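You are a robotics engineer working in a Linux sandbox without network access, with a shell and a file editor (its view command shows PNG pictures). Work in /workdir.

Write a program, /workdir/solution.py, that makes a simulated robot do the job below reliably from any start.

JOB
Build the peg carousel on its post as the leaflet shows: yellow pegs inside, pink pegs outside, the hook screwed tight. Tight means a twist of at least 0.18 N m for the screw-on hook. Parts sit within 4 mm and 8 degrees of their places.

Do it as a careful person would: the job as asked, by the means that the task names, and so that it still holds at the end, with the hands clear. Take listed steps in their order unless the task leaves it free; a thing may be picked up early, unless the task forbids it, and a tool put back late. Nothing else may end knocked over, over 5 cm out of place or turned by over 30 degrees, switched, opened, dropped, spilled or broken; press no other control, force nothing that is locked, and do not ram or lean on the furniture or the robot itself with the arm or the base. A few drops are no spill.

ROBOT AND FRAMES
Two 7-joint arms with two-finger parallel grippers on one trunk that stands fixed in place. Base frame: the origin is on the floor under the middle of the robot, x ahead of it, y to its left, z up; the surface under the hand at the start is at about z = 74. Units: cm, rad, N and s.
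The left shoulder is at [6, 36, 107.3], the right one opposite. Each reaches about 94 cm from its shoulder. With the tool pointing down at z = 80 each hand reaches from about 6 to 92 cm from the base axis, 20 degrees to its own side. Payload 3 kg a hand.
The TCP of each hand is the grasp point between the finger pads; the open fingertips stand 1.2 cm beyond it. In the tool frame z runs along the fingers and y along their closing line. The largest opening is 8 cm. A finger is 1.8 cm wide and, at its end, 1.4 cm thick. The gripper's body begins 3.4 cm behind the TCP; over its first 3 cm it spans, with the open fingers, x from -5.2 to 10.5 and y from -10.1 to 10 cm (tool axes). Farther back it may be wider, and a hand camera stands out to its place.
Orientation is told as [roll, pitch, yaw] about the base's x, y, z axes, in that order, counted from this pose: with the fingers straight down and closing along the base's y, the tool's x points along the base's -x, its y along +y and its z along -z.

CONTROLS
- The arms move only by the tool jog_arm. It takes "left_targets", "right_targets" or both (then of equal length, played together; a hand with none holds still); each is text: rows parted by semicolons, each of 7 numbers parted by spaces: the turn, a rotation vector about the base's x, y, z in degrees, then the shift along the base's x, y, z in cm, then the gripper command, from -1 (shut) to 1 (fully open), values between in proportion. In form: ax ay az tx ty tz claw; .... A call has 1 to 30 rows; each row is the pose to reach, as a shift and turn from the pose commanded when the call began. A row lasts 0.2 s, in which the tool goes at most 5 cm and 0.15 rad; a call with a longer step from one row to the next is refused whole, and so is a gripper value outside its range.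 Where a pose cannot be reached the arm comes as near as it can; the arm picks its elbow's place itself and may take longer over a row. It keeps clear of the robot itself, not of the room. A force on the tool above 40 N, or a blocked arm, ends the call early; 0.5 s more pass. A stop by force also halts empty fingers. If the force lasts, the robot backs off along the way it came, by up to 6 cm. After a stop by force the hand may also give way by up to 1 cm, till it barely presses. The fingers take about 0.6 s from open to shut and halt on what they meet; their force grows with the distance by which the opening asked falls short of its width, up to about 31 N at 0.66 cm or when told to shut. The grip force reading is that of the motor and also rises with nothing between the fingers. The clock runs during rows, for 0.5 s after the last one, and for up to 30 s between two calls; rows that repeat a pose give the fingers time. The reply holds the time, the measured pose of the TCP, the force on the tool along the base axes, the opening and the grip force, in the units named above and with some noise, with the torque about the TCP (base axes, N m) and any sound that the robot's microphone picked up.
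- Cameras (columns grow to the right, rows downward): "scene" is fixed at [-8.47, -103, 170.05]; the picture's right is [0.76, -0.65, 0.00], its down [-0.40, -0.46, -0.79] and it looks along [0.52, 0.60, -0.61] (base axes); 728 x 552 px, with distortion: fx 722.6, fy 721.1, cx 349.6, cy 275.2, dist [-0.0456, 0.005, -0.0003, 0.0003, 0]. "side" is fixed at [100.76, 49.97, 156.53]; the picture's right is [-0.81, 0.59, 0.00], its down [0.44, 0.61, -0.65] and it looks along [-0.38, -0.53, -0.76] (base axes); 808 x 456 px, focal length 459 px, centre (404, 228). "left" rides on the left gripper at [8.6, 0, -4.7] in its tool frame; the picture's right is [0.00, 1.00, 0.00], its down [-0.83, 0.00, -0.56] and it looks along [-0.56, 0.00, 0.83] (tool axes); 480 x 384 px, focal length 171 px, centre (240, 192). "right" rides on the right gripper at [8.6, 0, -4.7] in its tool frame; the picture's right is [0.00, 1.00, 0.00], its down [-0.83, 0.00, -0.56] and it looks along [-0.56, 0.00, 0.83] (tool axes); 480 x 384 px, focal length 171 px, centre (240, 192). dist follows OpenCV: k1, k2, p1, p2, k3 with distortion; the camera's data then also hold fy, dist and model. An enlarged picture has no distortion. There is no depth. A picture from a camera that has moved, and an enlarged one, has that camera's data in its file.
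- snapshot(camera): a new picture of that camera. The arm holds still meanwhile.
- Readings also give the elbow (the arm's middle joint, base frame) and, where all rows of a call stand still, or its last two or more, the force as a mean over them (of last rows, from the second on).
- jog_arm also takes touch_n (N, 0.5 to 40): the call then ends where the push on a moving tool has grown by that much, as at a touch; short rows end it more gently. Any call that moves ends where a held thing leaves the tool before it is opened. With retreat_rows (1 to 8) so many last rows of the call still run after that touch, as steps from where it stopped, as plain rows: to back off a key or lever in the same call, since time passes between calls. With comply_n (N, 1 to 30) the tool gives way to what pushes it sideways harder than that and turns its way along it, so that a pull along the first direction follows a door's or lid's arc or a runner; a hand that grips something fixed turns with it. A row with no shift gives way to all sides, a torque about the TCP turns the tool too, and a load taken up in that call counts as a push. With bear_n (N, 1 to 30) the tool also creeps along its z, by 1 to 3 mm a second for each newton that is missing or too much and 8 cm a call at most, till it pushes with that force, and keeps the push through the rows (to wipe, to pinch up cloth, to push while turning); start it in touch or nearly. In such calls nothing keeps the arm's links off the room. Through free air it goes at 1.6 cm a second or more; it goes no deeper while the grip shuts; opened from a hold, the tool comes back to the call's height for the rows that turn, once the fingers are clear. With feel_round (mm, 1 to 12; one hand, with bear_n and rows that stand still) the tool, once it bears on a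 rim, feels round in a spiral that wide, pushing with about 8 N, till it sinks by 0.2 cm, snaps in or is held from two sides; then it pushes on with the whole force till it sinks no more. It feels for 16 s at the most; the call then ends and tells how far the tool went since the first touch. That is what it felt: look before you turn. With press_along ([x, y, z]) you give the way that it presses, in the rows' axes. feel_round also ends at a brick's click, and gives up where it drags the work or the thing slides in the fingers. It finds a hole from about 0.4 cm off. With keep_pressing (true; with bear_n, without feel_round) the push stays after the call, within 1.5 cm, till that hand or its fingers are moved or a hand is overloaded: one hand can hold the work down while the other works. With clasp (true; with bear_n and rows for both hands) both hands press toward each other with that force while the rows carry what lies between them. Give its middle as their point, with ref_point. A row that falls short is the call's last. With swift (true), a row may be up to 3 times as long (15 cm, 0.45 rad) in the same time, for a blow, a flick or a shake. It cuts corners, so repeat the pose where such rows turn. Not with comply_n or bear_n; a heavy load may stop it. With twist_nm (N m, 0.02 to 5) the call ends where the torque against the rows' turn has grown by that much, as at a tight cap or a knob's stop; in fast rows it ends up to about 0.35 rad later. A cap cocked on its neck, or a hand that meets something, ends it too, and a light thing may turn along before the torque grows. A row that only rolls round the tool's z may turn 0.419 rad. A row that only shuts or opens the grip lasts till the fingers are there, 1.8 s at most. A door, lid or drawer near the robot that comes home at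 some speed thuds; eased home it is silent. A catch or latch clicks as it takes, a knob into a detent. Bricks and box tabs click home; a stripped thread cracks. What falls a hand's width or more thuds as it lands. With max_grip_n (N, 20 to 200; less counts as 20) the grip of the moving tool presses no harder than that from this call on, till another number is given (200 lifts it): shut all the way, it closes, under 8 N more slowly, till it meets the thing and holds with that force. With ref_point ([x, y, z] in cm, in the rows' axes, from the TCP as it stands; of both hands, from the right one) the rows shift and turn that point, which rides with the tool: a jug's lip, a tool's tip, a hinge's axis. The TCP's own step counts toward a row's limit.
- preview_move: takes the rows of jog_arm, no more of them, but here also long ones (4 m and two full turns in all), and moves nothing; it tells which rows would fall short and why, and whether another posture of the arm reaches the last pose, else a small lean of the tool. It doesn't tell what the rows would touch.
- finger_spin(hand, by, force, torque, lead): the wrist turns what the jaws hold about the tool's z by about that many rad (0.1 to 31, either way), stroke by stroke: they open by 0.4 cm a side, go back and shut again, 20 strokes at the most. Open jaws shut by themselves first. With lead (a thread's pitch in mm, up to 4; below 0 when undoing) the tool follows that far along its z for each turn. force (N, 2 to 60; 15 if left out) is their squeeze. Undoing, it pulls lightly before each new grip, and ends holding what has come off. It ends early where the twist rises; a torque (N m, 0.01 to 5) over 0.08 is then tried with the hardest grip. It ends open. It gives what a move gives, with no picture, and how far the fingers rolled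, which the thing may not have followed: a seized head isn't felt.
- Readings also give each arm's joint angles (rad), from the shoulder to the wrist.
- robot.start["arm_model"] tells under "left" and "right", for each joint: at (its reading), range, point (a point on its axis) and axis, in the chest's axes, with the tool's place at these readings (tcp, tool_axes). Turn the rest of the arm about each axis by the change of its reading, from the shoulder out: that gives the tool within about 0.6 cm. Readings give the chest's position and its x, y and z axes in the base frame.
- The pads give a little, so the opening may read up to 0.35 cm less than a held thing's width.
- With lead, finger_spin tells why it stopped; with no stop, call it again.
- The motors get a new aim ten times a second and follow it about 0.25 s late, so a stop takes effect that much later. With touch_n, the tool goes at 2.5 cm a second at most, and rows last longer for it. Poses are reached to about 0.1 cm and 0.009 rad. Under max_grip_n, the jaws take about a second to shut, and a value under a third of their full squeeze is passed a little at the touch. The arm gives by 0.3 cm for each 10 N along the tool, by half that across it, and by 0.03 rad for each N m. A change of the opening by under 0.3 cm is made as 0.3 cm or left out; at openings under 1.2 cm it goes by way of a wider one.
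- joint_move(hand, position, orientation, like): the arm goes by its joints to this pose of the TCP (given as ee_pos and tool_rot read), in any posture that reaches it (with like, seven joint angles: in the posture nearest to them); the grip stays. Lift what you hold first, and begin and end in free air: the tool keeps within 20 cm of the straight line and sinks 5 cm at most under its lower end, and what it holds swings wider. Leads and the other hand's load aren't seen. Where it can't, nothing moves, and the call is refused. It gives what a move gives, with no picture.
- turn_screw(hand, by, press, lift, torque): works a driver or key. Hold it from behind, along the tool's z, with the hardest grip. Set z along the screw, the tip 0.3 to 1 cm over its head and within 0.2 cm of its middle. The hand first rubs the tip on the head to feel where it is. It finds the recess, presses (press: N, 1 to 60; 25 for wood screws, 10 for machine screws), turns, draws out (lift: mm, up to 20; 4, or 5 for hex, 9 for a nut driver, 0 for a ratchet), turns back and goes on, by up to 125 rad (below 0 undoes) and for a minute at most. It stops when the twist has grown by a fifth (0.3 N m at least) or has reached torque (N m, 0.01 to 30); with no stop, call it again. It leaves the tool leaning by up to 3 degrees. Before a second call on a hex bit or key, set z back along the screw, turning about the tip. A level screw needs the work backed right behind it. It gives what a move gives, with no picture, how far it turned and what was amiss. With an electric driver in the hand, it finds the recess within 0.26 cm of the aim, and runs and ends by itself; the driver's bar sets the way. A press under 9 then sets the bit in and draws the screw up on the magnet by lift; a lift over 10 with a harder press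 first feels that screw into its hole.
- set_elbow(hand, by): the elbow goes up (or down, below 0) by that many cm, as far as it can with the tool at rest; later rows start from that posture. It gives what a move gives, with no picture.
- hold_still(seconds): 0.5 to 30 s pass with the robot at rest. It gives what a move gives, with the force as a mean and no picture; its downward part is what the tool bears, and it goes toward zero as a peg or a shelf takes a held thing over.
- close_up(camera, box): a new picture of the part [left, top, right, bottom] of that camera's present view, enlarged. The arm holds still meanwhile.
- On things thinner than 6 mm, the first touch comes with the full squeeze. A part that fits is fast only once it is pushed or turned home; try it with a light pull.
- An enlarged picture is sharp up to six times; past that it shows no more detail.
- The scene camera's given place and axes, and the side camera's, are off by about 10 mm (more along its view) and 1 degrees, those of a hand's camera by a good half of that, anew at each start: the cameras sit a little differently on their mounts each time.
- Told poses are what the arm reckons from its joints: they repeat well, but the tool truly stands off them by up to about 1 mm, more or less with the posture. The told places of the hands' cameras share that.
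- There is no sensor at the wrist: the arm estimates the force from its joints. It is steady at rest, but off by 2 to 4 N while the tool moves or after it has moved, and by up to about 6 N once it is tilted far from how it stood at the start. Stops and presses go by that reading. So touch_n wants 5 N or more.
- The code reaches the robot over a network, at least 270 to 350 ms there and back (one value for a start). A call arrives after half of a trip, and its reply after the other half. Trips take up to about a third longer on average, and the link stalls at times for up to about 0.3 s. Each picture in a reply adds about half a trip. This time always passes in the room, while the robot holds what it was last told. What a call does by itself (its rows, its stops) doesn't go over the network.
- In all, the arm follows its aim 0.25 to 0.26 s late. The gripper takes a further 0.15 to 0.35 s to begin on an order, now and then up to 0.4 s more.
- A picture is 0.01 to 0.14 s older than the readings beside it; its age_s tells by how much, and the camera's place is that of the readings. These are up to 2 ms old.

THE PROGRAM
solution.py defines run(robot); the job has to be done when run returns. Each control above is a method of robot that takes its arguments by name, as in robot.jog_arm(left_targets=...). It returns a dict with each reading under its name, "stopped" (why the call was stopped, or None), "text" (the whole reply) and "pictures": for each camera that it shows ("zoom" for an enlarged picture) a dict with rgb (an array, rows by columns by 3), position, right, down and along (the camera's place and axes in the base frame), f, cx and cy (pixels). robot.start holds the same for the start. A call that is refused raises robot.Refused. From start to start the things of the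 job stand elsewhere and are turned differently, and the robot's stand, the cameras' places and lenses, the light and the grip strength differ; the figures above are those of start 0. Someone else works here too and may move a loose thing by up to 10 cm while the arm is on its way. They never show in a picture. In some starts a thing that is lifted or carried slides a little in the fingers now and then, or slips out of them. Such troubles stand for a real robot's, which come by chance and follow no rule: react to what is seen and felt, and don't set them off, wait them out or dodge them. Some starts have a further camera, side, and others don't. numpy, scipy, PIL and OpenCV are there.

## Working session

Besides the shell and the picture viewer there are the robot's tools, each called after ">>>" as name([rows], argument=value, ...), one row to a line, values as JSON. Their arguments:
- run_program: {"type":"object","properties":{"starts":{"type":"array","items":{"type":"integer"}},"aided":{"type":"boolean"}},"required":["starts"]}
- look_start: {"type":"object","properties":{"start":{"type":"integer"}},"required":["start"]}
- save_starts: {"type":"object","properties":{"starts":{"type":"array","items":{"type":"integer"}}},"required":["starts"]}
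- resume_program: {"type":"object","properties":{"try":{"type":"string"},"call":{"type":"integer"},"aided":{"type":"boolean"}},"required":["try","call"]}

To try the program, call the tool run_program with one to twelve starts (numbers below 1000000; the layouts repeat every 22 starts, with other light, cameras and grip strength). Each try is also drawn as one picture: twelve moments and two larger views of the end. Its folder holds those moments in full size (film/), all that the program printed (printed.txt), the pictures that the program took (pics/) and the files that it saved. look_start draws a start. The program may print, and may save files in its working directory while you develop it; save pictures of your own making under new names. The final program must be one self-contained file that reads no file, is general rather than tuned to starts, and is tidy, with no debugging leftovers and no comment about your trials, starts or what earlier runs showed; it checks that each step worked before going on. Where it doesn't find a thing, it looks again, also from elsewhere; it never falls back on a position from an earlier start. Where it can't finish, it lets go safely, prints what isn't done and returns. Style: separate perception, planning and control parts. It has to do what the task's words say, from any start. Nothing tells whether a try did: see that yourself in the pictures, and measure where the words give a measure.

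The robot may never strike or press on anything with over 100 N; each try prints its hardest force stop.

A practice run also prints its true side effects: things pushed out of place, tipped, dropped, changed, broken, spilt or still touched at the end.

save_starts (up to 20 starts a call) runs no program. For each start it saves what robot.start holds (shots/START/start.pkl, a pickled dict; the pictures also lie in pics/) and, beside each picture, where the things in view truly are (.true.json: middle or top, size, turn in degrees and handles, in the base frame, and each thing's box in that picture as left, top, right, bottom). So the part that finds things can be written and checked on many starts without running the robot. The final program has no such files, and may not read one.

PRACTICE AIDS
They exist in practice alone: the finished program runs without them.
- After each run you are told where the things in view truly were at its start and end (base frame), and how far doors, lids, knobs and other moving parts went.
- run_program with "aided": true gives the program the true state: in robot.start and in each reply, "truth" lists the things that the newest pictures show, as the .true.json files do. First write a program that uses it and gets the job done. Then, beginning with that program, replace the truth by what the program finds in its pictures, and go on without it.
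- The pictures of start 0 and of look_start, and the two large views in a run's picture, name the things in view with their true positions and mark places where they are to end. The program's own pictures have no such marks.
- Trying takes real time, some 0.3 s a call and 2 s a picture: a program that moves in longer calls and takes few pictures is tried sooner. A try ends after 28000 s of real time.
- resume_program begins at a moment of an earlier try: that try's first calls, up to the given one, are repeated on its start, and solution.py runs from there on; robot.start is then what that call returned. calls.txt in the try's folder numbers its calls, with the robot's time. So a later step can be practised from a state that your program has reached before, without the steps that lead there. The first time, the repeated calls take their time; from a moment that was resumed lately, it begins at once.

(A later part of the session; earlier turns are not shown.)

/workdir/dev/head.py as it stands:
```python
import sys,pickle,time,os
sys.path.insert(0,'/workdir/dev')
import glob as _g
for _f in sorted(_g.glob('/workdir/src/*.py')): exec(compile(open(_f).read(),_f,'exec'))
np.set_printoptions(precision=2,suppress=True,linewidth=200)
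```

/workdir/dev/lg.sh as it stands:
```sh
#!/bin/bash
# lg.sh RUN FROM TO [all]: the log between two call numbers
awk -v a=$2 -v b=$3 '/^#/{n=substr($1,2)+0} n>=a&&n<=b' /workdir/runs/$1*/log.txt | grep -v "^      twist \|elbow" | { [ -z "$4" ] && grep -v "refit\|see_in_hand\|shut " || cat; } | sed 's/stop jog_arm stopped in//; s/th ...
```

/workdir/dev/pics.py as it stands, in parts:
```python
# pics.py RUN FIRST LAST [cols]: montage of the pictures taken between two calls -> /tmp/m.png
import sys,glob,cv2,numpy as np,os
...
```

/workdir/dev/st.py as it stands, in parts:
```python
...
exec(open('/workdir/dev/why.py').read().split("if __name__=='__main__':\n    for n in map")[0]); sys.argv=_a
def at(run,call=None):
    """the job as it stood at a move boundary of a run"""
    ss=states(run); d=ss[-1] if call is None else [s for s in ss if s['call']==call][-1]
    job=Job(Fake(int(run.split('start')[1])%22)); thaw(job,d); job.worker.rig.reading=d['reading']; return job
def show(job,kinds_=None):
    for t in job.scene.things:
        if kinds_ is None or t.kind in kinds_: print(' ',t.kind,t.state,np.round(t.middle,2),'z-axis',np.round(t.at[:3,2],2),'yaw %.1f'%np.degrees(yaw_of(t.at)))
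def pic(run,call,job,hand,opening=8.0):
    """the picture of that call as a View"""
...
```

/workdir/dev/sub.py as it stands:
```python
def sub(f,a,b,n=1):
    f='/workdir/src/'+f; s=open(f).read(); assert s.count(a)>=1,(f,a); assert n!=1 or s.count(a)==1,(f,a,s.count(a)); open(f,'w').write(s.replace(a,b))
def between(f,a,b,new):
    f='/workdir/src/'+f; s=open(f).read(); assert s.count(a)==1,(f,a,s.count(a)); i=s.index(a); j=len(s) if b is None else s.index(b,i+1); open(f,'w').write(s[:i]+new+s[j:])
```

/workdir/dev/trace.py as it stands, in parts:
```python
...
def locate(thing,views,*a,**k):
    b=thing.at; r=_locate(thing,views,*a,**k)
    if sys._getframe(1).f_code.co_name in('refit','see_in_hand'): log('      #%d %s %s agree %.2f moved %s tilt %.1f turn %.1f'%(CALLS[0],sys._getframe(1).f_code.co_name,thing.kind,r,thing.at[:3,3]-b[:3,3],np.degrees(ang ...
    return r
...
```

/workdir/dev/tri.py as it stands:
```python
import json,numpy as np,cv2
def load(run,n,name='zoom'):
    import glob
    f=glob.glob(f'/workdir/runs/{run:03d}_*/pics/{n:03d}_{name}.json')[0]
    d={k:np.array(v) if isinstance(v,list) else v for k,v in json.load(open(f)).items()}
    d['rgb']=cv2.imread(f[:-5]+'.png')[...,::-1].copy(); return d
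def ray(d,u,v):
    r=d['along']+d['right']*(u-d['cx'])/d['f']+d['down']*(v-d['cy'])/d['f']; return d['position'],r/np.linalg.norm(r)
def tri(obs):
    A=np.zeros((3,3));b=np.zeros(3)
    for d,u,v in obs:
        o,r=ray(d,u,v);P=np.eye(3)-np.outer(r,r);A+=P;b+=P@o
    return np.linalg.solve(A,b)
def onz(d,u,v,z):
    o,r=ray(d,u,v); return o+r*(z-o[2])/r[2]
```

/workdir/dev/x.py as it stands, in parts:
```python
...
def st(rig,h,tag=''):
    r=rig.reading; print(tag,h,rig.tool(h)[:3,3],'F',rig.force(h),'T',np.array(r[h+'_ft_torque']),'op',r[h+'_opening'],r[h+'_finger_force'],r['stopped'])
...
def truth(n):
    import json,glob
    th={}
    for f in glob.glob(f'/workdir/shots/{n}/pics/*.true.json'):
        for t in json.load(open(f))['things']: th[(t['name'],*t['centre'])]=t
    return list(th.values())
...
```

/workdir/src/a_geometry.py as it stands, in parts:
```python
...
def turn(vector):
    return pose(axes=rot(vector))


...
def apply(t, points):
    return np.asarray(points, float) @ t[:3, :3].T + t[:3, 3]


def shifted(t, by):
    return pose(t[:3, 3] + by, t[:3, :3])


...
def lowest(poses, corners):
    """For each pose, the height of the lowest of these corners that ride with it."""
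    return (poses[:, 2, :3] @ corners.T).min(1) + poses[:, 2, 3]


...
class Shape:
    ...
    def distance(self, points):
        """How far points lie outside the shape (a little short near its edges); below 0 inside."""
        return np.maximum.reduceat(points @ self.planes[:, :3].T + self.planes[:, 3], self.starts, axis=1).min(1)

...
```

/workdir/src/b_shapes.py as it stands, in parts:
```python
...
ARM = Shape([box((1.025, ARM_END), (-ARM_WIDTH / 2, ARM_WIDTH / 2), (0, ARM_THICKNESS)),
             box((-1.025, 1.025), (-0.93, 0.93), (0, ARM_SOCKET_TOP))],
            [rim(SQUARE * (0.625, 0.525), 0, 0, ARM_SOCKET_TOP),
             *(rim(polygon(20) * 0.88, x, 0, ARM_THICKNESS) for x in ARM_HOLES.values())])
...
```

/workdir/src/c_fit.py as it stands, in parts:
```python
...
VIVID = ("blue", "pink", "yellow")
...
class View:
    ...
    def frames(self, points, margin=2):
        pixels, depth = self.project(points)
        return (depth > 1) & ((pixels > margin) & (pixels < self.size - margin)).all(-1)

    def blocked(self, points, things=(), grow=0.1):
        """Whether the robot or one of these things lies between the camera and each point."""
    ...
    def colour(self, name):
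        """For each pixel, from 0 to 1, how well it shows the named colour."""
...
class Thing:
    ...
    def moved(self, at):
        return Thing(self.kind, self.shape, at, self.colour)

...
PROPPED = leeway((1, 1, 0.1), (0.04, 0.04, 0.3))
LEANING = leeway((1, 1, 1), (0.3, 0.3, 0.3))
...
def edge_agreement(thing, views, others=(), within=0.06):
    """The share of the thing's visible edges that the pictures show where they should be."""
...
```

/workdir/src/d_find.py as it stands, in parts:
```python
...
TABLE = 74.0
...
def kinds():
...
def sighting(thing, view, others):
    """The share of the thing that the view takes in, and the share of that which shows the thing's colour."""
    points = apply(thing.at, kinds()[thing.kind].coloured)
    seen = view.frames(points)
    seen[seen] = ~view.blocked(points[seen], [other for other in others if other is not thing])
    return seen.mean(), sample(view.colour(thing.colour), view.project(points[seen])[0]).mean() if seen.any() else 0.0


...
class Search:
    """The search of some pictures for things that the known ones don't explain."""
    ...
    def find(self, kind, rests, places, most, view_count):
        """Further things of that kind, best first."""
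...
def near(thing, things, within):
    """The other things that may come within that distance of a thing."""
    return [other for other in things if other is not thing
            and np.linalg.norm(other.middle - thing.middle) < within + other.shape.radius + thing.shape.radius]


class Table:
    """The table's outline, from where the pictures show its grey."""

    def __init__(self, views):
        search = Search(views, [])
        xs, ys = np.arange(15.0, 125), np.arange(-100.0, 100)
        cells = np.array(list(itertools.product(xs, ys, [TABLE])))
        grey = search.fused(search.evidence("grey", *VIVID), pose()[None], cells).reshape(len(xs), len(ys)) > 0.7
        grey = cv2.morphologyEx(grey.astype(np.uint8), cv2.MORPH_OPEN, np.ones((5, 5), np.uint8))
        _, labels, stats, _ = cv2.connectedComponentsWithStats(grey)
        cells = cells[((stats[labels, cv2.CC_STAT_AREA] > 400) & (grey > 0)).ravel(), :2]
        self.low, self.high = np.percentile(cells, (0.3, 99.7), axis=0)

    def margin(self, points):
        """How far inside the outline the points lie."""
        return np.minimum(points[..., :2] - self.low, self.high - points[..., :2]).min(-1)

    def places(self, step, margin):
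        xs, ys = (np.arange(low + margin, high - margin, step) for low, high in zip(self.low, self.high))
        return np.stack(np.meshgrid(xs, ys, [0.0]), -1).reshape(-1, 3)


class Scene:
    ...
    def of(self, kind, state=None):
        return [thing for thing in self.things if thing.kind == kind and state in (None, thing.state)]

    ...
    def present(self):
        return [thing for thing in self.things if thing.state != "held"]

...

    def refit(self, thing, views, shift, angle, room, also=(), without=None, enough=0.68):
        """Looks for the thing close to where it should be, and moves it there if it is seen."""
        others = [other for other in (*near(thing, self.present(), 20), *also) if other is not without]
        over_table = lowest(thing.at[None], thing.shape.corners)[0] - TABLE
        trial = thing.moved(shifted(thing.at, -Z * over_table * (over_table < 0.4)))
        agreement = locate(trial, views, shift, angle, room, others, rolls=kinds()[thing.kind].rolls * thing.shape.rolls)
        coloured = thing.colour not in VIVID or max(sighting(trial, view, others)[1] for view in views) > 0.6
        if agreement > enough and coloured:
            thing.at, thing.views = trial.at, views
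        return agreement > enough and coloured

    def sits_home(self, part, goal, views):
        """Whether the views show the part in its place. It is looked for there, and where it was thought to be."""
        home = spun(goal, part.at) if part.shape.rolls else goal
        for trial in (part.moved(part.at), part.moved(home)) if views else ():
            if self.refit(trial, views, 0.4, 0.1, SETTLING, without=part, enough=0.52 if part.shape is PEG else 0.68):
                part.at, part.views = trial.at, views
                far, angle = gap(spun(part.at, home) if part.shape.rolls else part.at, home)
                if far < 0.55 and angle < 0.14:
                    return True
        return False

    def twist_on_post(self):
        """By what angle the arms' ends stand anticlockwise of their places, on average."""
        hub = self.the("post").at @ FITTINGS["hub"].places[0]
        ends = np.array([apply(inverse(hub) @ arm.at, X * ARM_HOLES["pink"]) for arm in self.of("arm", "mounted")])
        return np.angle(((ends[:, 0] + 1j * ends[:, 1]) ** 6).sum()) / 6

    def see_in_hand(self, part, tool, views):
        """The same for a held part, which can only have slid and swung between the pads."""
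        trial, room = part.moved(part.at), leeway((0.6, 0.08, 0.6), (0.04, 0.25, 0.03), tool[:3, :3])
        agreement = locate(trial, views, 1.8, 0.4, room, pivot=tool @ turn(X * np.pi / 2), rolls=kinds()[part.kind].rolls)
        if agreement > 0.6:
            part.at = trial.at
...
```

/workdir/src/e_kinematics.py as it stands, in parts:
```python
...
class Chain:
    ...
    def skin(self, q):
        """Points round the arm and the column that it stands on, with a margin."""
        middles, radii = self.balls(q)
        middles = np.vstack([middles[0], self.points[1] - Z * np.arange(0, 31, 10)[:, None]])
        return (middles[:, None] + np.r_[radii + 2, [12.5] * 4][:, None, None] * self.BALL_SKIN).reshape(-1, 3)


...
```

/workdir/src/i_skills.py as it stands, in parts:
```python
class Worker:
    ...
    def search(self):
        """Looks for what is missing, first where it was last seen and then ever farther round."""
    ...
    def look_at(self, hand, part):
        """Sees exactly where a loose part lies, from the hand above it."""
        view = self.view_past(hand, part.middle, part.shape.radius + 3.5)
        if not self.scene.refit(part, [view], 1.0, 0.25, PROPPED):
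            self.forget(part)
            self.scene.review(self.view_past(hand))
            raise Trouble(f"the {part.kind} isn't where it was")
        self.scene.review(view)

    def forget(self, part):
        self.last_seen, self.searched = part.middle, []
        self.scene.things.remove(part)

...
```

```bash
cd /workdir; dev/lg.sh 034_start27 0 420 all | grep -v "shut\|see_in\|hand_over" | cut -c1-125 | head -90
```

```text
#0 t0 survey
#36 t65 search
#49 t130 pick left yellow peg site(0, 0, -2.75) [55.21 -4.83 77.52] tilt15 open3.4 cost0.56
 #52 refit yellow peg agree 0.51 moved [ 0.13 0.96 -0. ] tilt 1.0 turn 2.8
 !! the yellow peg isn't where it was
#53 t136 search
#60 t156 pick left yellow peg site(0, 0, -3.1) [55.3 -6.23 77.71] tilt0 open3.4 cost0.57
 #65 refit yellow peg agree 0.34 moved [0.23 0.97 0. ] tilt 0.1 turn 111.3
 !! the yellow peg isn't where it was
#66 t173 pick left yellow peg site(0, 0, -2.75) [55.55 -4.25 76.55] tilt15 open2.7 cost0.69
 #69 refit yellow peg agree 0.61 moved [-0.06 0.57 -0.03] tilt 2.3 turn 7.1
 !! the yellow peg isn't where it was
#70 t178 search
#76 t197 pick left yellow peg site(0, 0, -2.75) [55.23 -6.22 77.52] tilt15 open3.4 cost0.56
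 #83 refit yellow peg agree 0.27 moved [0.05 0.91 0.01] tilt 1.4 turn 39.8
 !! the yellow peg isn't where it was
#84 t216 search
#101 t265 pick left yellow peg site(0, 0, -2.75) [55.1 10.99 75.47] tilt0 open3.4 cost0.06
 #104 refit yellow peg agree 0.97 moved [-0.01 0.05 -0.05] tilt 0.3 turn 2.0
#109 t281 put_down left yellow peg site(0, 0, -2.75) [54.49 47.85 75.56] tilt1 open3.0 cost0.11
 #118 refit yellow peg agree 0.98 moved [ 0. 0.14 -0.1 ] tilt 0.2 turn 0.7
#118 t295 pick left pink peg site(0, 0, -0.6) [64.46 4.29 75.74] tilt0 open4.0 cost0.14
 #121 refit pink peg agree 0.93 moved [ 0.01 0.07 -0.02] tilt 0.3 turn 1.2
#126 t309 put_down left pink peg site(0, 0, -0.6) [65.57 50.95 75.87] tilt2 open3.6 cost0.03
 #135 refit pink peg agree 0.95 moved [ 0.64 0.19 -0.06] tilt 3.2 turn 138.2
#135 t324 pick right arm site(4, 0, 0.6) [41.06 -4.33 75.35] tilt0 open4.5 cost0.38
 #140 refit arm agree 0.99 moved [-0. -0. -0.05] tilt 1.2 turn 1.2
#145 t344 put_down right arm site(4, 0, 0.6) [ 43.4 -38.99 75.5 ] tilt0 open4.1 cost0.46
 #154 refit arm agree 0.99 moved [ 0.01 0.01 -0.09] tilt 0.8 turn 0.8
#154 t358 pick left pink peg site(0, 0, -2.75) [41.05 9.64 75.5 ] tilt0 open3.4 cost0.07
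 #159 refit pink peg agree 0.97 moved [-0.04 -0.06 0.01] tilt 1.8 turn 4.0
#164 t377 put_down left pink peg site(0, 0, -2.75) [42.66 48.53 75.62] tilt0 open3.0 cost0.24
 #173 refit pink peg agree 0.97 moved [-0.13 0.27 -0.12] tilt 1.6 turn 15.0
#173 t391 pick right arm site(4, 0, 0.6) [67.42 -3.98 75.52] tilt15 open4.5 cost0.17
 #178 refit arm agree 0.99 moved [-0.05 -0.02 -0.15] tilt 1.2 turn 1.2
 #178 refit yellow peg agree 0.80 moved [ 0.1 0.84 -0. ] tilt 1.0 turn 4.6
#183 t411 put_down right arm site(4, 0, 0.6) [ 70.45 -33.51 75.63] tilt15 open4.1 cost0.40
 #193 refit arm agree 1.00 moved [ 0.11 0.18 -0.15] tilt 0.8 turn 0.9
#193 t426 pick right arm site(4, 0, 0.6) [ 44.73 -15.31 75.35] tilt0 open4.5 cost0.07
 #196 refit arm agree 0.99 moved [-0.07 0. -0.1 ] tilt 0.4 turn 0.4
#201 t438 put_down right arm site(4, 0, 0.6) [ 37.5 -18.03 75.45] tilt1 open4.1 cost0.64
 #210 refit arm agree 0.89 moved [ 0.02 0.05 -0.07] tilt 0.3 turn 0.5
#210 t455 pick left pink peg site(0, 0, -3.45) [48.74 0.82 76.64] tilt15 open8.0 cost1.87
 #217 refit pink peg agree 0.97 moved [0.08 0.01 0.09] tilt 2.3 turn 90.5
#222 t482 put_down left pink peg site(0, 0, -3.45) [49.37 53.43 75.79] tilt5 open8.0 cost0.19
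 #224 row 12 (left hand): the held thing left the tool; ([48.9, 16.7, 86.4], [-0.0, -1.0, -0.0])
 !! the pink peg isn't in the left hand
#226 t490 search
#229 t496 pick left pink peg site(0, 0, -2.75) [53.29 15.03 75.52] tilt0 open3.4 cost0.14
 #232 refit pink peg agree 0.99 moved [ 0. -0.03 -0.18] tilt 2.0 turn 7.2
#237 t510 put_down left pink peg site(0, 0, -2.75) [49.42 54.29 75.6 ] tilt3 open3.0 cost0.12
 #242 row 1 (left hand): touch ([49.4, 54.3, 75.7], [-2.0, 0.0, 0.0])
 #247 refit pink peg agree 0.97 moved [-0.03 0.01 -0.24] tilt 2.6 turn 2.7
#247 t526 pick left yellow peg site(0, 0, -3.45) [49.49 6.5 75.58] tilt15 open8.0 cost1.11
 #250 refit yellow peg agree 0.98 moved [-0.04 0.03 -0.04] tilt 0.5 turn 1.2
#255 t542 put_down left yellow peg site(0, 0, -3.45) [42.08 55.89 75.64] tilt2 open8.0 cost0.17
 #264 refit yellow peg agree 0.98 moved [-0. 0.01 -0.04] tilt 0.8 turn 2.6
#264 t556 pick left yellow peg site(0, 0, -3.45) [70.97 21.05 75.61] tilt15 open8.0 cost1.02
 #267 refit yellow peg agree 0.97 moved [-0.01 0.07 0.02] tilt 0.9 turn 3.9
#272 t571 put_down left yellow peg site(0, 0, -3.45) [64.33 56.26 75.6 ] tilt3 open8.0 cost0.12
 #277 row 1 (left hand): touch ([64.3, 56.3, 75.6], [-2.0, -0.0, -1.0])
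 #282 refit yellow peg agree 0.97 moved [ 0.39 -0.55 -0.09] tilt 3.0 turn 148.0
#282 t587 pick left yellow peg site(0, 0, -3.1) [54.51 48.19 75.57] tilt15 open3.4 cost0.38
 #285 refit yellow peg agree 0.98 moved [-0.02 -0.02 -0.1 ] tilt 0.3 turn 0.5
#304 t635 push right yellow peg [55.56 -3.72 75.68] from [59.6 -0.94 81.33] by [-14.27 -14.25 0. ] tilt13 cost0.90
 #311 refit yellow peg agree 0.81 moved [-0.25 0.05 -0.04] tilt 4.6 turn 5.6
 !! the yellow peg isn't where it was
#312 t653 search
#331 t692 put_down left yellow peg site(0, 0, -2.75) [56.97 55.54 75.81] tilt13 open3.0 cost0.22
 #342 refit yellow peg agree 0.98 moved [ 0.1 0.13 -0.05] tilt 0.3 turn 1.9
#342 t714 pick left yellow peg site(0, 0, -2.75) [55.11 -6.17 77.52] tilt15 open3.4 cost0.56
 #345 refit yellow peg agree 0.38 moved [0.37 1.07 0.01] tilt 0.9 turn 5.8
 !! the yellow peg isn't where it was
#346 t721 pick left yellow peg site(0, 0, -2.75) [55.71 -3.85 77.53] tilt15 open3.4 cost0.55
 #349 refit yellow peg agree 0.35 moved [-0.12 0.48 -0. ] tilt 0.1 turn 8.2
 !! the yellow peg isn't where it was
#350 t727 search
#358 t749 pick left yellow peg site(0, 0, -3.1) [55.24 -6.37 77.7 ] tilt0 open3.4 cost0.57
 #364 refit yellow peg agree 0.31 moved [0.12 1.04 0.01] tilt 1.2 turn 6.8
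 !! the yellow peg isn't where it was
#365 t767 pick left yellow peg site(0, 0, -2.75) [55.58 -3.96 76.55] tilt15 open2.7 cost0.87
 #368 refit yellow peg agree 0.74 moved [-0.04 0.99 0.01] tilt 2.4 turn 10.9
 !! the yellow peg can't be gripped as planned
#368 t772 pick left yellow peg site(0, 0, -2.75) [57.01 55.56 75.64] tilt15 open3.4 cost0.22
 #371 refit yellow peg agree 0.98 moved [-0.03 -0. -0.06] tilt 0.2 turn 0.2
#391 t823 push right yellow peg [55.58 -3.63 75.73] from [58.7 -1.25 81.24] by [-14.68 -14.66 0. ] tilt6 cost1.00
 #398 refit yellow peg agree 0.77 moved [-0.05 -0.11 -0.03] tilt 0.8 turn 2.6
#406 t861 search
 #426 row 10 (right hand): the held thing left the tool; ([59.7, 9.3, 90.7], [1.0, 0.0, -0.0])
 sound thud
```

```bash
cd /workdir; python3 - <<'E'
import subprocess,cv2,numpy as np,sys
exec(open('/workdir/dev/st.py').read())
job=at('034_start27',49)
ims=[]
for c in (52,53,65,69,311,368):
    v=pic('034_start27',c,job,'left'); im=cv2.resize(v.rgb[...,::-1].copy(),(480,384)); cv2.putText(im,'#%d'%c,(4,14),0,.5,(0,255,0)); ims.append(im)
cv2.imwrite('/tmp/m.png',np.vstack([np.hstack(ims[:3]),np.hstack(ims[3:])]))
show(job,('yellow peg','post'))
for t in truth(5):
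    if 'peg' in t['name'] and abs(t['centre'][0]-55)<3 and abs(t['centre'][1]+4)<4: print(t)
E
```

```text
  post loose [53.03 -0.06 79.38] z-axis [-0. -0.  1.] yaw 0.0
  yellow peg loose [55.65 11.41 74.79] z-axis [-0.79 -0.6   0.11] yaw 127.5
  yellow peg loose [49.49  6.5  74.81] z-axis [-0.65 -0.75  0.1 ] yaw 141.0
  yellow peg loose [70.97 21.05 74.85] z-axis [-0.96 -0.26  0.12] yaw 104.9
  yellow peg loose [42.77 38.28 74.75] z-axis [ 0.98 -0.19  0.11] yaw -100.7
  yellow peg loose [70.46 26.49 74.71] z-axis [0.07 0.99 0.12] yaw -4.7
  yellow peg loose [55.21 -4.83 77.45] z-axis [-0.  0. -1.] yaw 87.3
{'name': 'swivel peg', 'centre': [55.5, -3.8, 75.8], 'size': [2.2, 2.2, 6.9], 'yaw': 172.0, 'tilt': 78, 'foot_top_z': [73.8, 77.8], 'box': [34, 108, 66, 119]}
```

View /tmp/m.png

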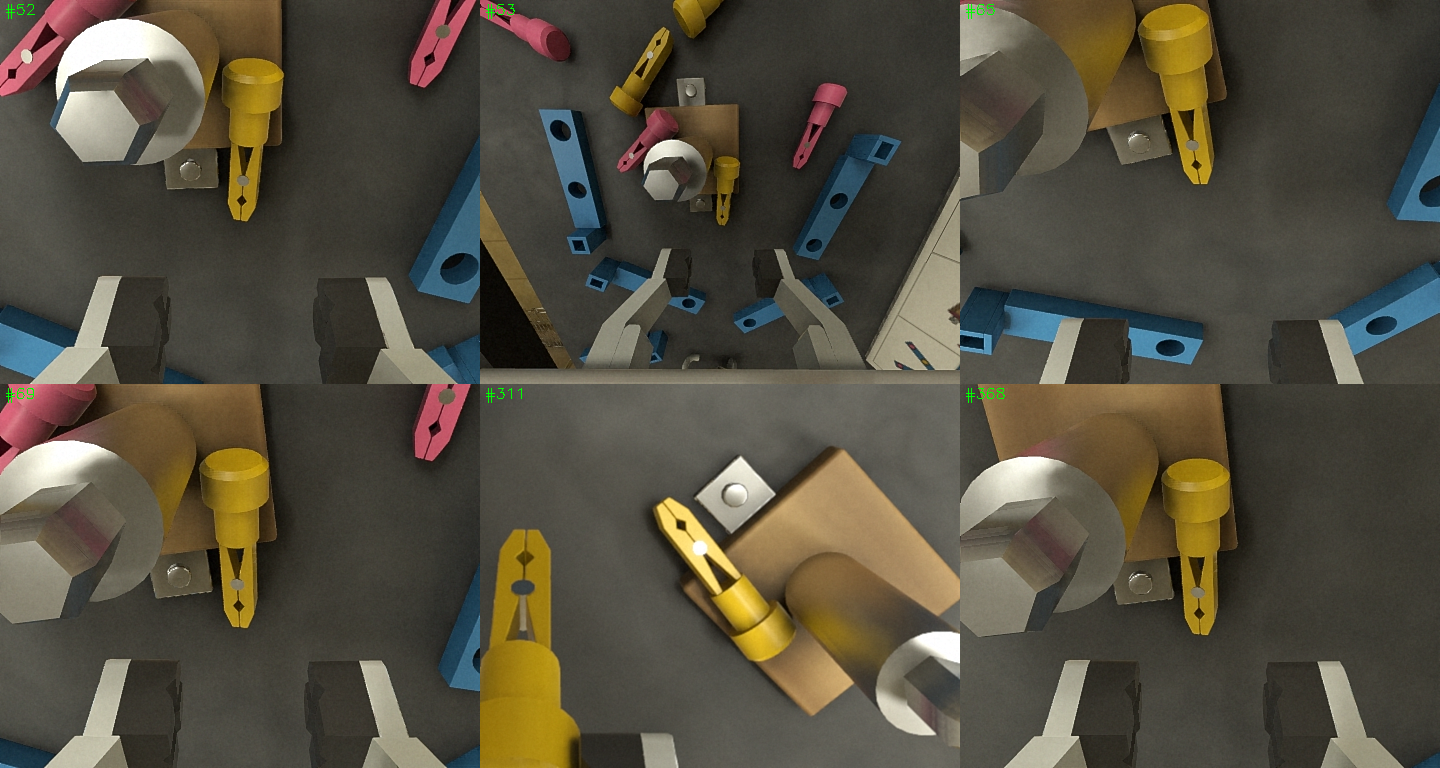

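```bash
cd /workdir; cp -r src backup/src_h; cat runs/034_start27/pics/$(ls runs/034_start27/pics | grep zoom.json | head -1); echo; sed -n 120,289p src/a_geometry.py
```

```text
{"position": [55.04, -4.98, 98.01], "right": [-0.7101, 0.7041, 0.0008], "down": [0.6828, 0.6882, 0.2452], "along": [0.1721, 0.1746, -0.9695], "f": 446.8, "cx": 107.0, "cy": 263.7, "age_s": 0.024}
    return (poses[:, 2, :3] @ corners.T).min(1) + poses[:, 2, 3]


def all_round(count, share=1.0):
    return np.arange(count) * 2 * np.pi * share / count


def polygon(sides):
    angles = all_round(sides)
    return np.column_stack([np.cos(angles), np.sin(angles)])


def pieces(length, spacing):
    """Fractions that mark the middles of equal pieces of a line."""
    count = max(1, int(round(length / spacing)))
    return (np.arange(count) + 0.5) / count


def thinned(points, spacing):
    return points[np.unique(np.round(points / spacing), axis=0, return_index=True)[1]]


def spread_out(points, count):
    """Some of the points, each as far from those before it as can be."""
    distance, chosen = np.linalg.norm(points - points.mean(0), axis=1), []
    for k in range(count):
        chosen.append(points[distance.argmax()])
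        distance = np.minimum(distance if k else np.inf, np.linalg.norm(points - chosen[-1], axis=1))
    return np.array(chosen)


class Solid:
    """A convex body: one outline, scaled at each level (z, scale in x, scale in y), and then put at a pose."""

    def __init__(self, outline, levels, at=None):
        at = np.eye(4) if at is None else at
        self.rings = apply(at, [[(x * sx, y * sy, z) for x, y in outline] for z, sx, sy in levels])
        across = np.roll(self.rings, -1, axis=1) - self.rings
        self.sides = unit(np.cross(across[:-1] + across[1:], self.rings[1:] - self.rings[:-1]))
        self.axis = at[:3, 2]
        self.smooth = len(outline) > 6
        normals = np.vstack([self.sides.reshape(-1, 3), -self.axis, self.axis])
        corners = np.vstack([self.rings[:-1].reshape(-1, 3), self.rings[0, 0], self.rings[-1, 0]])
        self.planes = np.column_stack([normals, -(normals * corners).sum(1)])

    def edges(self):
        """Each edge as its two ends, the normals of its two faces, and whether it is a crease."""
        levels, count = self.rings.shape[:2]
        for i, j in itertools.product(range(levels), range(count)):
            below = self.sides[i - 1, j] if i else -self.axis
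            above = self.sides[i, j] if i < levels - 1 else self.axis
            yield self.rings[i, j], self.rings[i, (j + 1) % count], below, above, below @ above < 0.9
            if i < levels - 1:
                yield self.rings[i, j], self.rings[i + 1, j], self.sides[i, j - 1], above, not self.smooth

    def skin(self, spacing):
        """Points all over the surface."""
        middles = self.rings.mean(axis=1, keepdims=True).repeat(self.rings.shape[1], axis=1)
        rings = [middles[0], *self.rings, middles[-1]]
        points = []
        for low, high in zip(rings, rings[1:]):
            for share in np.linspace(0, 1, 2 + int(np.linalg.norm(high - low, axis=1).max() / spacing)):
                ring = low + share * (high - low)
                across = np.roll(ring, -1, axis=0) - ring
                count = 1 + int(np.linalg.norm(across, axis=1).max() / spacing)
                points += [ring + across * k / count for k in range(count)]
        return np.vstack(points)


SQUARE = np.array([(1, -1), (1, 1), (-1, 1), (-1, -1)])


def box(xs, ys, zs, at=None):
    half = (xs[1] - xs[0]) / 2, (ys[1] - ys[0]) / 2
    middle = pose((np.mean(xs), np.mean(ys), 0))
    return Solid(SQUARE, [(zs[0], *half), (zs[1], *half)], middle if at is None else at @ middle)


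def lathe(profile, sides=24, at=None):
    """A round body from its (z, radius) profile."""
    return Solid(polygon(sides), [(z, r, r) for z, r in profile], at)


def rod(a, b, radius, sides=10):
    a, b = np.asarray(a, float), np.asarray(b, float)
    return lathe([(0, radius), (np.linalg.norm(b - a), radius)], sides, pose(a, frame(b - a, (0.02, 1, 0.01))))


def rim(outline, x, y, z):
    """The edge of a hole in a face that looks up."""
    return np.column_stack([outline + (x, y), np.full(len(outline), z)])


class Shape:
    """A thing as convex solids plus the rims of its holes, with what is needed to find it in a picture."""

    def __init__(self, solids, rims=(), spacing=0.25, soft=(), rolls=False):
        self.solids, self.rims, self.rolls = [*solids, *soft], rims, rolls
        edges = [edge for solid in solids for edge in solid.edges()]
        edges += [(*edge[:4], False) for solid in soft for edge in solid.edges()
                  if abs(unit(edge[1] - edge[0]) @ solid.axis) > 0.5]
        edges += [(a, b, Z, Z, True) for line in rims for a, b in zip(line, np.roll(line, -1, axis=0))]
        rows = [(a + share * (b - a), unit(b - a), n1, n2, [crease, np.linalg.norm(b - a) / len(shares), 0])
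                for a, b, n1, n2, crease in edges
                for shares in [pieces(np.linalg.norm(b - a), spacing)] for share in shares]
        self.points, self.tangents, self.normal1, self.normal2, extra = np.array(rows).transpose(1, 0, 2)
        self.crease, self.length = extra[:, 0] > 0, extra[:, 1]
        self.planes = np.vstack([solid.planes for solid in self.solids])
        self.starts = np.cumsum([0] + [len(solid.planes) for solid in self.solids[:-1]])
        self.corners = np.vstack([solid.rings.reshape(-1, 3) for solid in self.solids])
        self.middle = (self.corners.min(0) + self.corners.max(0)) / 2
        self.radius = np.linalg.norm(self.corners - self.middle, axis=1).max()
        self.spacing = spacing

    @cached_property
    def skin(self):
        """Points spread evenly over the outer surface."""
        points = np.vstack([solid.skin(self.spacing * 1.2) for solid in self.solids])
        return thinned(points[self.distance(points) > -0.05], self.spacing * 1.2)

    @cached_property
    def rough_skin(self):
        return thinned(self.skin, 0.9)

    @cached_property
    def core(self):
        """A few dozen points a little under the surface, spread as widely as can be."""
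        points = np.vstack([solid.skin(self.spacing) for solid in self.solids])
        middles = np.vstack([np.tile(solid.rings.mean((0, 1)), (len(solid.skin(self.spacing)), 1)) for solid in self.solids])
        points = points + np.clip(0.5 * (middles - points), -0.2, 0.2)
        for line in self.rims:
            reach = np.linalg.norm(line - line.mean(0), axis=1).max() + 0.2
            points = points[np.linalg.norm((points - line.mean(0))[:, :2], axis=1) > reach]
        return spread_out(points, 48)

    def distance(self, points):
        """How far points lie outside the shape (a little short near its edges); below 0 inside."""
        return np.maximum.reduceat(points @ self.planes[:, :3].T + self.planes[:, 3], self.starts, axis=1).min(1)

    def hides(self, eye, points, shrink=0.02, beyond=1.0):
        """Whether the shape cuts the line from the eye to each point (or on, to `beyond` times as far)."""
        rays = points - eye
        to_middle = self.middle - eye
        near = np.linalg.norm(np.cross(unit(rays), to_middle), axis=1) < self.radius + 0.1 - min(shrink, 0)
        out = np.zeros(len(points), bool)
        if near.any():
            start = self.planes[:, :3] @ eye + self.planes[:, 3] + shrink
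            slope = rays[near] @ self.planes[:, :3].T
            slope[np.abs(slope) < 1e-9] = 1e-9
            cut = -start / slope
            enter = np.maximum.reduceat(np.where(slope < 0, cut, 0), self.starts, axis=1)
            leave = np.minimum.reduceat(np.where(slope > 0, cut, beyond), self.starts, axis=1)
            out[near] = (np.maximum(enter, 0) < np.minimum(leave, beyond)).any(1)
        return out

    def visible_edges(self, eye):
        """Indices of the edge points seen from the eye, and whether each lies on the contour against the background."""
        sight = eye - self.points
        front1, front2 = (sight * self.normal1).sum(1) > 0, (sight * self.normal2).sum(1) > 0
        index = np.flatnonzero((front1 != front2) | (front1 & front2 & self.crease))
        index = index[~self.hides(eye, self.points[index])]
        outward = self.outward(index, eye)
        contour = (front1 != front2)[index] & ~self.hides(eye, self.points[index] + 0.06 * outward, 0.0, 9.0)
        return index, outward, contour

    def outward(self, index, eye):
        """Directions across the edges and across the line of sight that point away from the body."""
        across = unit(np.cross(self.tangents[index], self.points[index] - eye))
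        away = (across * (self.normal1[index] + self.normal2[index])).sum(1)
        return across * np.where(away < 0, -1, 1)[:, None]
```

```bash
cd /workdir; cat dev/sub.py; cat > /tmp/e.py <<'E'
exec(open('/workdir/dev/sub.py').read())
sub('d_find.py','''class Table:
    """The table's outline''','''def rivals(part):
    """The ways of resting on the table in which the part would look much the same from above."""
    def bearing(at):
        return np.arctan2(*at[1::-1, 0 if part.shape is ARM else 2])

    kind = kinds()[part.kind]
    poses = [turn(Z * (bearing(part.at) - bearing(rest))) @ rest for rest in (*kind.usual, *kind.rare)]
    return [part.moved(shifted(at, (part.middle - apply(at, part.shape.middle)) * (1, 1, 0))) for at in poses]


def shows_colour(thing, views, others):
    return thing.colour not in VIVID or max(sighting(thing, view, others)[1] for view in views) > 0.6


class Table:
    """The table's outline''')
between('d_find.py','''    def refit(self''','''    def sits_home''','''    def refit(self, thing, views, shift, angle, room, also=(), without=None, enough=0.68):
        """Looks for the thing close to where it should be, and moves it there if it is seen. Gives how well, or 0."""
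        others = [other for other in (*near(thing, self.present(), 20), *also) if other is not without]
        over_table = lowest(thing.at[None], thing.shape.corners)[0] - TABLE
        trial = thing.moved(shifted(thing.at, -Z * over_table * (over_table < 0.4)))
        agreement = locate(trial, views, shift, angle, room, others, rolls=kinds()[thing.kind].rolls * thing.shape.rolls)
        if agreement < enough or not shows_colour(trial, views, others):
            return 0.0
        thing.at, thing.views = trial.at, views
        return agreement

    def identify(self, part, view):
        """Settles from a close picture just how a loose part lies, trying all ways in case of doubt. Tells whether it could."""
        def fitted(trial, room=PROPPED, shift=1.0):
            return self.refit(trial, [view], shift, 0.25, room, without=part, enough=0.4), trial

        kind, others = kinds()[part.kind], near(part, self.present(), 20)
        tries = [fitted(part.moved(part.at))]
        if tries[0][0] < 0.92:
            places = self.table.places(kind.step, kind.inset)
            places = places[np.linalg.norm((places - part.middle)[:, :2], axis=1) < part.shape.radius + 2]
            found = Search([view], others).find(kind, [*kind.usual, *kind.rare], places, 1, 1)
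            tries += [fitted(trial) for base in (part, *found) for trial in rivals(base)]
            for _, trial in sorted(tries, key=lambda option: -option[0])[:4]:
                agreement, leaning = fitted(trial.moved(trial.at), LEANING, 0.3)
                touching = any(other.distance(leaning.skin()).min() < 0.3 for other in others)
                tries += [(agreement - 0.03, leaning)] * int(touching and leaning.skin()[:, 2].min() > TABLE - 0.3)
        agreement, best = max(tries, key=lambda option: option[0])
        if agreement > 0.68:
            part.at, part.views = best.at, [view]
        return agreement > 0.68

''')
sub('i_skills.py','''        if not self.scene.refit(part, [view], 1.0, 0.25, PROPPED):
            self.forget(part)''','''        if not self.scene.identify(part, view):
            self.forget(part)''')
E
python3 /tmp/e.py; cat > /tmp/a.py <<'E'
exec(open('/workdir/dev/st.py').read())
L=[]; log=lambda *a:L.append(a[0])
import re
for st_,c,h in((49,52,'left'),(60,65,'left'),(66,69,'left'),(76,83,'left'),(304,311,'right'),(304,311,'left'),(342,345,'left'),(346,349,'left'),(358,364,'left'),(365,368,'left'),(391,398,'right')):
    job=at('034_start27',st_); S=job.scene; p=min(S.of('yellow peg','loose'),key=lambda a:np.linalg.norm(a.middle-(55.5,-4,76)))
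    v=pic('034_start27',c,job,h,3.4); t0=time.time(); L.clear(); b=p.middle
    ok=S.identify(p,v); print(c,ok,b,'->',p.middle,p.at[:3,2],'%.2f col %.2f'%(edge_agreement(p,[v],near(p,S.present(),20)),sighting(p,v,near(p,S.present(),20))[1]),'%.1fs'%(time.time()-t0),' '.join(re.search(r'agree 0?(\S+)',l).group(1) for l in L))
for st_,cs in((486,(493,)),(508,(511,)),(527,(530,)),(545,(548,))):
  job=at('034_start37',st_); S=job.scene; p=S.of('arm','loose')[0]
  for c in cs:
    v=pic('034_start37',c,job,'right',4.5); L.clear(); t0=time.time(); ok=S.identify(p,v); print(c,ok,p.middle,p.at[:3,2],'%.1fs'%(time.time()-t0),' '.join(re.search(r'agree 0?(\S+)',l).group(1) for l in L))
E
python3 /tmp/a.py
```

```text
def sub(f,a,b,n=1):
    f='/workdir/src/'+f; s=open(f).read(); assert s.count(a)>=1,(f,a); assert n!=1 or s.count(a)==1,(f,a,s.count(a)); open(f,'w').write(s.replace(a,b))
def between(f,a,b,new):
    f='/workdir/src/'+f; s=open(f).read(); assert s.count(a)==1,(f,a,s.count(a)); i=s.index(a); j=len(s) if b is None else s.index(b,i+1); open(f,'w').write(s[:i]+new+s[j:])
52 False [55.21 -4.83 77.45] -> [55.21 -4.83 77.45] [-0.  0. -1.] 0.44 col 0.00 1.4s .51 .19 .20 .16 .14 .45 .49 .27 .22 .21
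65 False [55.3  -6.23 77.45] -> [55.3  -6.23 77.45] [ 0.  0. -1.] 0.15 col 0.00 1.5s .34 .18 .12 .18 .15 .36 .33 .16 .15 .18
69 False [55.45 -4.9  75.53] -> [55.45 -4.9  75.53] [0.13 0.92 0.36] 0.41 col 0.00 1.5s .61 .92 .65 .64 .87 .47 .64 .71 .66 .65
83 False [55.23 -6.22 77.45] -> [55.23 -6.22 77.45] [ 0.  0. -1.] 0.23 col 0.00 1.7s .27 .16 .13 .19 .15 .26 .23 .15 .17 .18
311 False [55.56 -3.72 75.68] -> [55.56 -3.72 75.68] [0.17 0.92 0.36] 0.55 col 0.00 1.5s .81 .75 .59 .84 .87 .46 .89 .89 .55 .90
311 False [55.56 -3.72 75.68] -> [55.56 -3.72 75.68] [0.17 0.92 0.36] 0.21 col 0.00 1.7s .71 .84 .59 .69 .75 .44 .42 .32 .35 .41
345 False [55.11 -6.17 77.45] -> [55.11 -6.17 77.45] [-0.  0. -1.] 0.27 col 0.00 1.5s .38 .47 .35 .37 .38 .38 .38 .43 .44 .39
349 False [55.71 -3.85 77.45] -> [55.71 -3.85 77.45] [-0.  0. -1.] 0.29 col 0.00 1.3s .35 .22 .27 .25 .21 .39 .36 .26 .28 .23
364 False [55.24 -6.37 77.45] -> [55.24 -6.37 77.45] [-0.  0. -1.] 0.19 col 0.00 1.4s .31 .33 .36 .29 .36 .37 .24 .34 .30 .30
368 False [55.48 -4.61 75.53] -> [55.48 -4.61 75.53] [0.13 0.92 0.37] 0.59 col 0.00 1.5s .74 .88 .68 .77 .96 .48 .61 .97 .90 .64
398 False [55.58 -3.63 75.73] -> [55.58 -3.63 75.73] [0.09 0.92 0.37] 0.55 col 0.00 1.6s .77 .71 .68 .89 .82 .45 .86 .91 .70 .91
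493 False [ 61.16 -56.91  75.39] [-0.01  0.01  1.  ] 1.0s .75 .74 .48 .33 1.00 .73 .73 .36 .31
511 False [ 49.52 -61.36  76.61] [-0.02  0.01  1.  ] 1.0s .85 .79 .32 .33 1.00 .83 .74 .35 .33
530 False [ 45.65 -65.46  75.41] [ 0. -0.  1.] 1.1s .73 .73 .47 .33 1.00 .72 .72 .33 .32
548 False [ 47.88 -63.07  76.48] [-0.05  0.05  1.  ] 1.1s .83 .75 .46 .34 .95 .83 .73 .32 .34
```

```bash
cd /workdir; cat > /tmp/a.py <<'E'
exec(open('/workdir/dev/st.py').read())
job=at('034_start37',486); S=job.scene; p=S.of('arm','loose')[0]
v=pic('034_start37',493,job,'right',4.5); print(v.camera.grey, v.colour('blue').mean(), sighting(p,v,[]))
pts=apply(p.at,ARM.core); print(v.frames(pts).mean(), v.blocked(pts).mean(), v.blockers[0].at, v.eye)
E
python3 /tmp/a.py
```

```text
[60.86 55.24 49.26] 0.061875205 (0, 0)
1.0 0.0 [[ -0.91  -0.34  -0.25  61.38]
 [ -0.32   0.94  -0.09 -56.73]
 [  0.26  -0.    -0.97  82.55]
 [  0.     0.     0.     1.  ]] [ 54.24 -59.15  88.34]
```

```bash
cd /workdir; grep -n "sighting" dev/*.py | cut -c1-160; python3 - <<'E'
s=open('/workdir/dev/st.py').read()
i=s.index('def at(run')
open('/workdir/dev/pv.py','w').write("# perception harness on saved runs (no stubs)\nimport sys,time,pickle,glob as _g\nexec(open('/workdir/dev/x.py').read())\nexec(open('/workdir/dev/trace.py').read())\nL=[]; log=lambda *a:L.append(a[0])\nimport re\ndef ags(): r=' '.join(re.search(r'agree 0?(\\S+)',l).group(1) for l in L if 'agree' in l); L.clear(); return r\n"+s[i:])
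E
cat > /tmp/a.py <<'E'
exec(open('/workdir/dev/pv.py').read())
for st_,c,h in((49,52,'left'),(60,65,'left'),(66,69,'left'),(76,83,'left'),(304,311,'right'),(342,345,'left'),(346,349,'left'),(358,364,'left'),(365,368,'left'),(391,398,'right')):
    job=at('034_start27',st_); S=job.scene; p=min(S.of('yellow peg','loose'),key=lambda a:np.linalg.norm(a.middle-(55.5,-4,76)))
    v=pic('034_start27',c,job,h,3.4); t0=time.time(); L.clear(); b=p.middle
    ok=S.identify(p,v); print(c,ok,b,'->',p.middle,p.at[:3,2],'%.2f col %.2f'%(edge_agreement(p,[v],near(p,S.present(),20)),sighting(p,v,near(p,S.present(),20))[1]),'%.1fs'%(time.time()-t0),ags())
for st_,cs in((486,(493,)),(508,(511,)),(527,(530,)),(545,(548,))):
  job=at('034_start37',st_); S=job.scene; p=S.of('arm','loose')[0]
  for c in cs:
    v=pic('034_start37',c,job,'right',4.5); L.clear(); t0=time.time(); ok=S.identify(p,v); print(c,ok,p.middle,p.at[:3,2],'%.1fs'%(time.time()-t0),ags())
E
python3 /tmp/a.py
```

```text
dev/plansim.py:9:Job.next_move=_nm; sighting=lambda *a:(0,0)
52 False [55.21 -4.83 77.45] -> [55.21 -4.83 77.45] [-0.  0. -1.] 0.44 col 0.71 2.3s .51 .19 .20 .16 .14 .45 .56 .58 .27 .22
65 True [55.3  -6.23 77.45] -> [55.59 -3.74 75.89] [0.09 0.97 0.21] 0.96 col 0.98 2.9s .34 .18 .12 .18 .15 .36 .87 .69 .76 .96 .43 .97 .97 .78 .96
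69 True [55.45 -4.9  75.53] -> [55.59 -3.76 75.8 ] [0.09 0.97 0.21] 0.96 col 0.96 2.3s .61 .92 .65 .64 .87 .47 .96 .96 .96 .65
83 False [55.23 -6.22 77.45] -> [55.23 -6.22 77.45] [ 0.  0. -1.] 0.23 col 0.51 2.4s .27 .16 .13 .19 .15 .26 .23 .15 .17 .18
311 True [55.56 -3.72 75.68] -> [55.56 -3.96 76.01] [0.09 0.98 0.15] 0.87 col 0.63 1.3s .81 .75 .59 .84 .87 .46 .89 .89 .89 .82
345 False [55.11 -6.17 77.45] -> [55.11 -6.17 77.45] [-0.  0. -1.] 0.27 col 0.46 2.3s .38 .47 .35 .37 .38 .38 .48 .38 .44 .39
349 False [55.71 -3.85 77.45] -> [55.71 -3.85 77.45] [-0.  0. -1.] 0.29 col 0.62 2.2s .35 .22 .27 .25 .21 .39 .36 .26 .28 .23
364 False [55.24 -6.37 77.45] -> [55.24 -6.37 77.45] [-0.  0. -1.] 0.19 col 0.42 2.2s .31 .33 .36 .29 .36 .37 .24 .34 .30 .30
368 True [55.48 -4.61 75.53] -> [55.57 -3.75 75.9 ] [0.09 0.97 0.21] 0.96 col 0.96 2.2s .74 .88 .68 .77 .96 .48 .97 .97 .97 .94
398 True [55.58 -3.63 75.73] -> [55.58 -3.78 75.61] [0.09 0.95 0.3 ] 0.89 col 0.72 1.5s .77 .71 .68 .89 .82 .45 .91 .90 .86 .91
493 True [ 61.3  -56.85  74.69] [ 0.11  0.04 -0.99] 2.0s .75 .74 .48 .33 1.00 .73 .48 .32 1.00 1.00 1.00 .74 .73
511 True [ 49.65 -61.34  74.69] [ 0.13 -0.01 -0.99] 2.0s .85 .79 .32 .33 1.00 .79 .32 .33 1.00 1.00 1.00 .83 .77
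530 True [ 45.75 -65.53  74.69] [ 0.11 -0.06 -0.99] 1.9s .73 .73 .47 .33 1.00 .74 .47 .33 1.00 1.00 1.00 .73 .72
548 True [ 48.17 -63.24  74.65] [ 0.12 -0.07 -0.99] 2.4s .83 .75 .46 .34 .95 .77 .46 .34 .95 .95 .95 .82 .72
```

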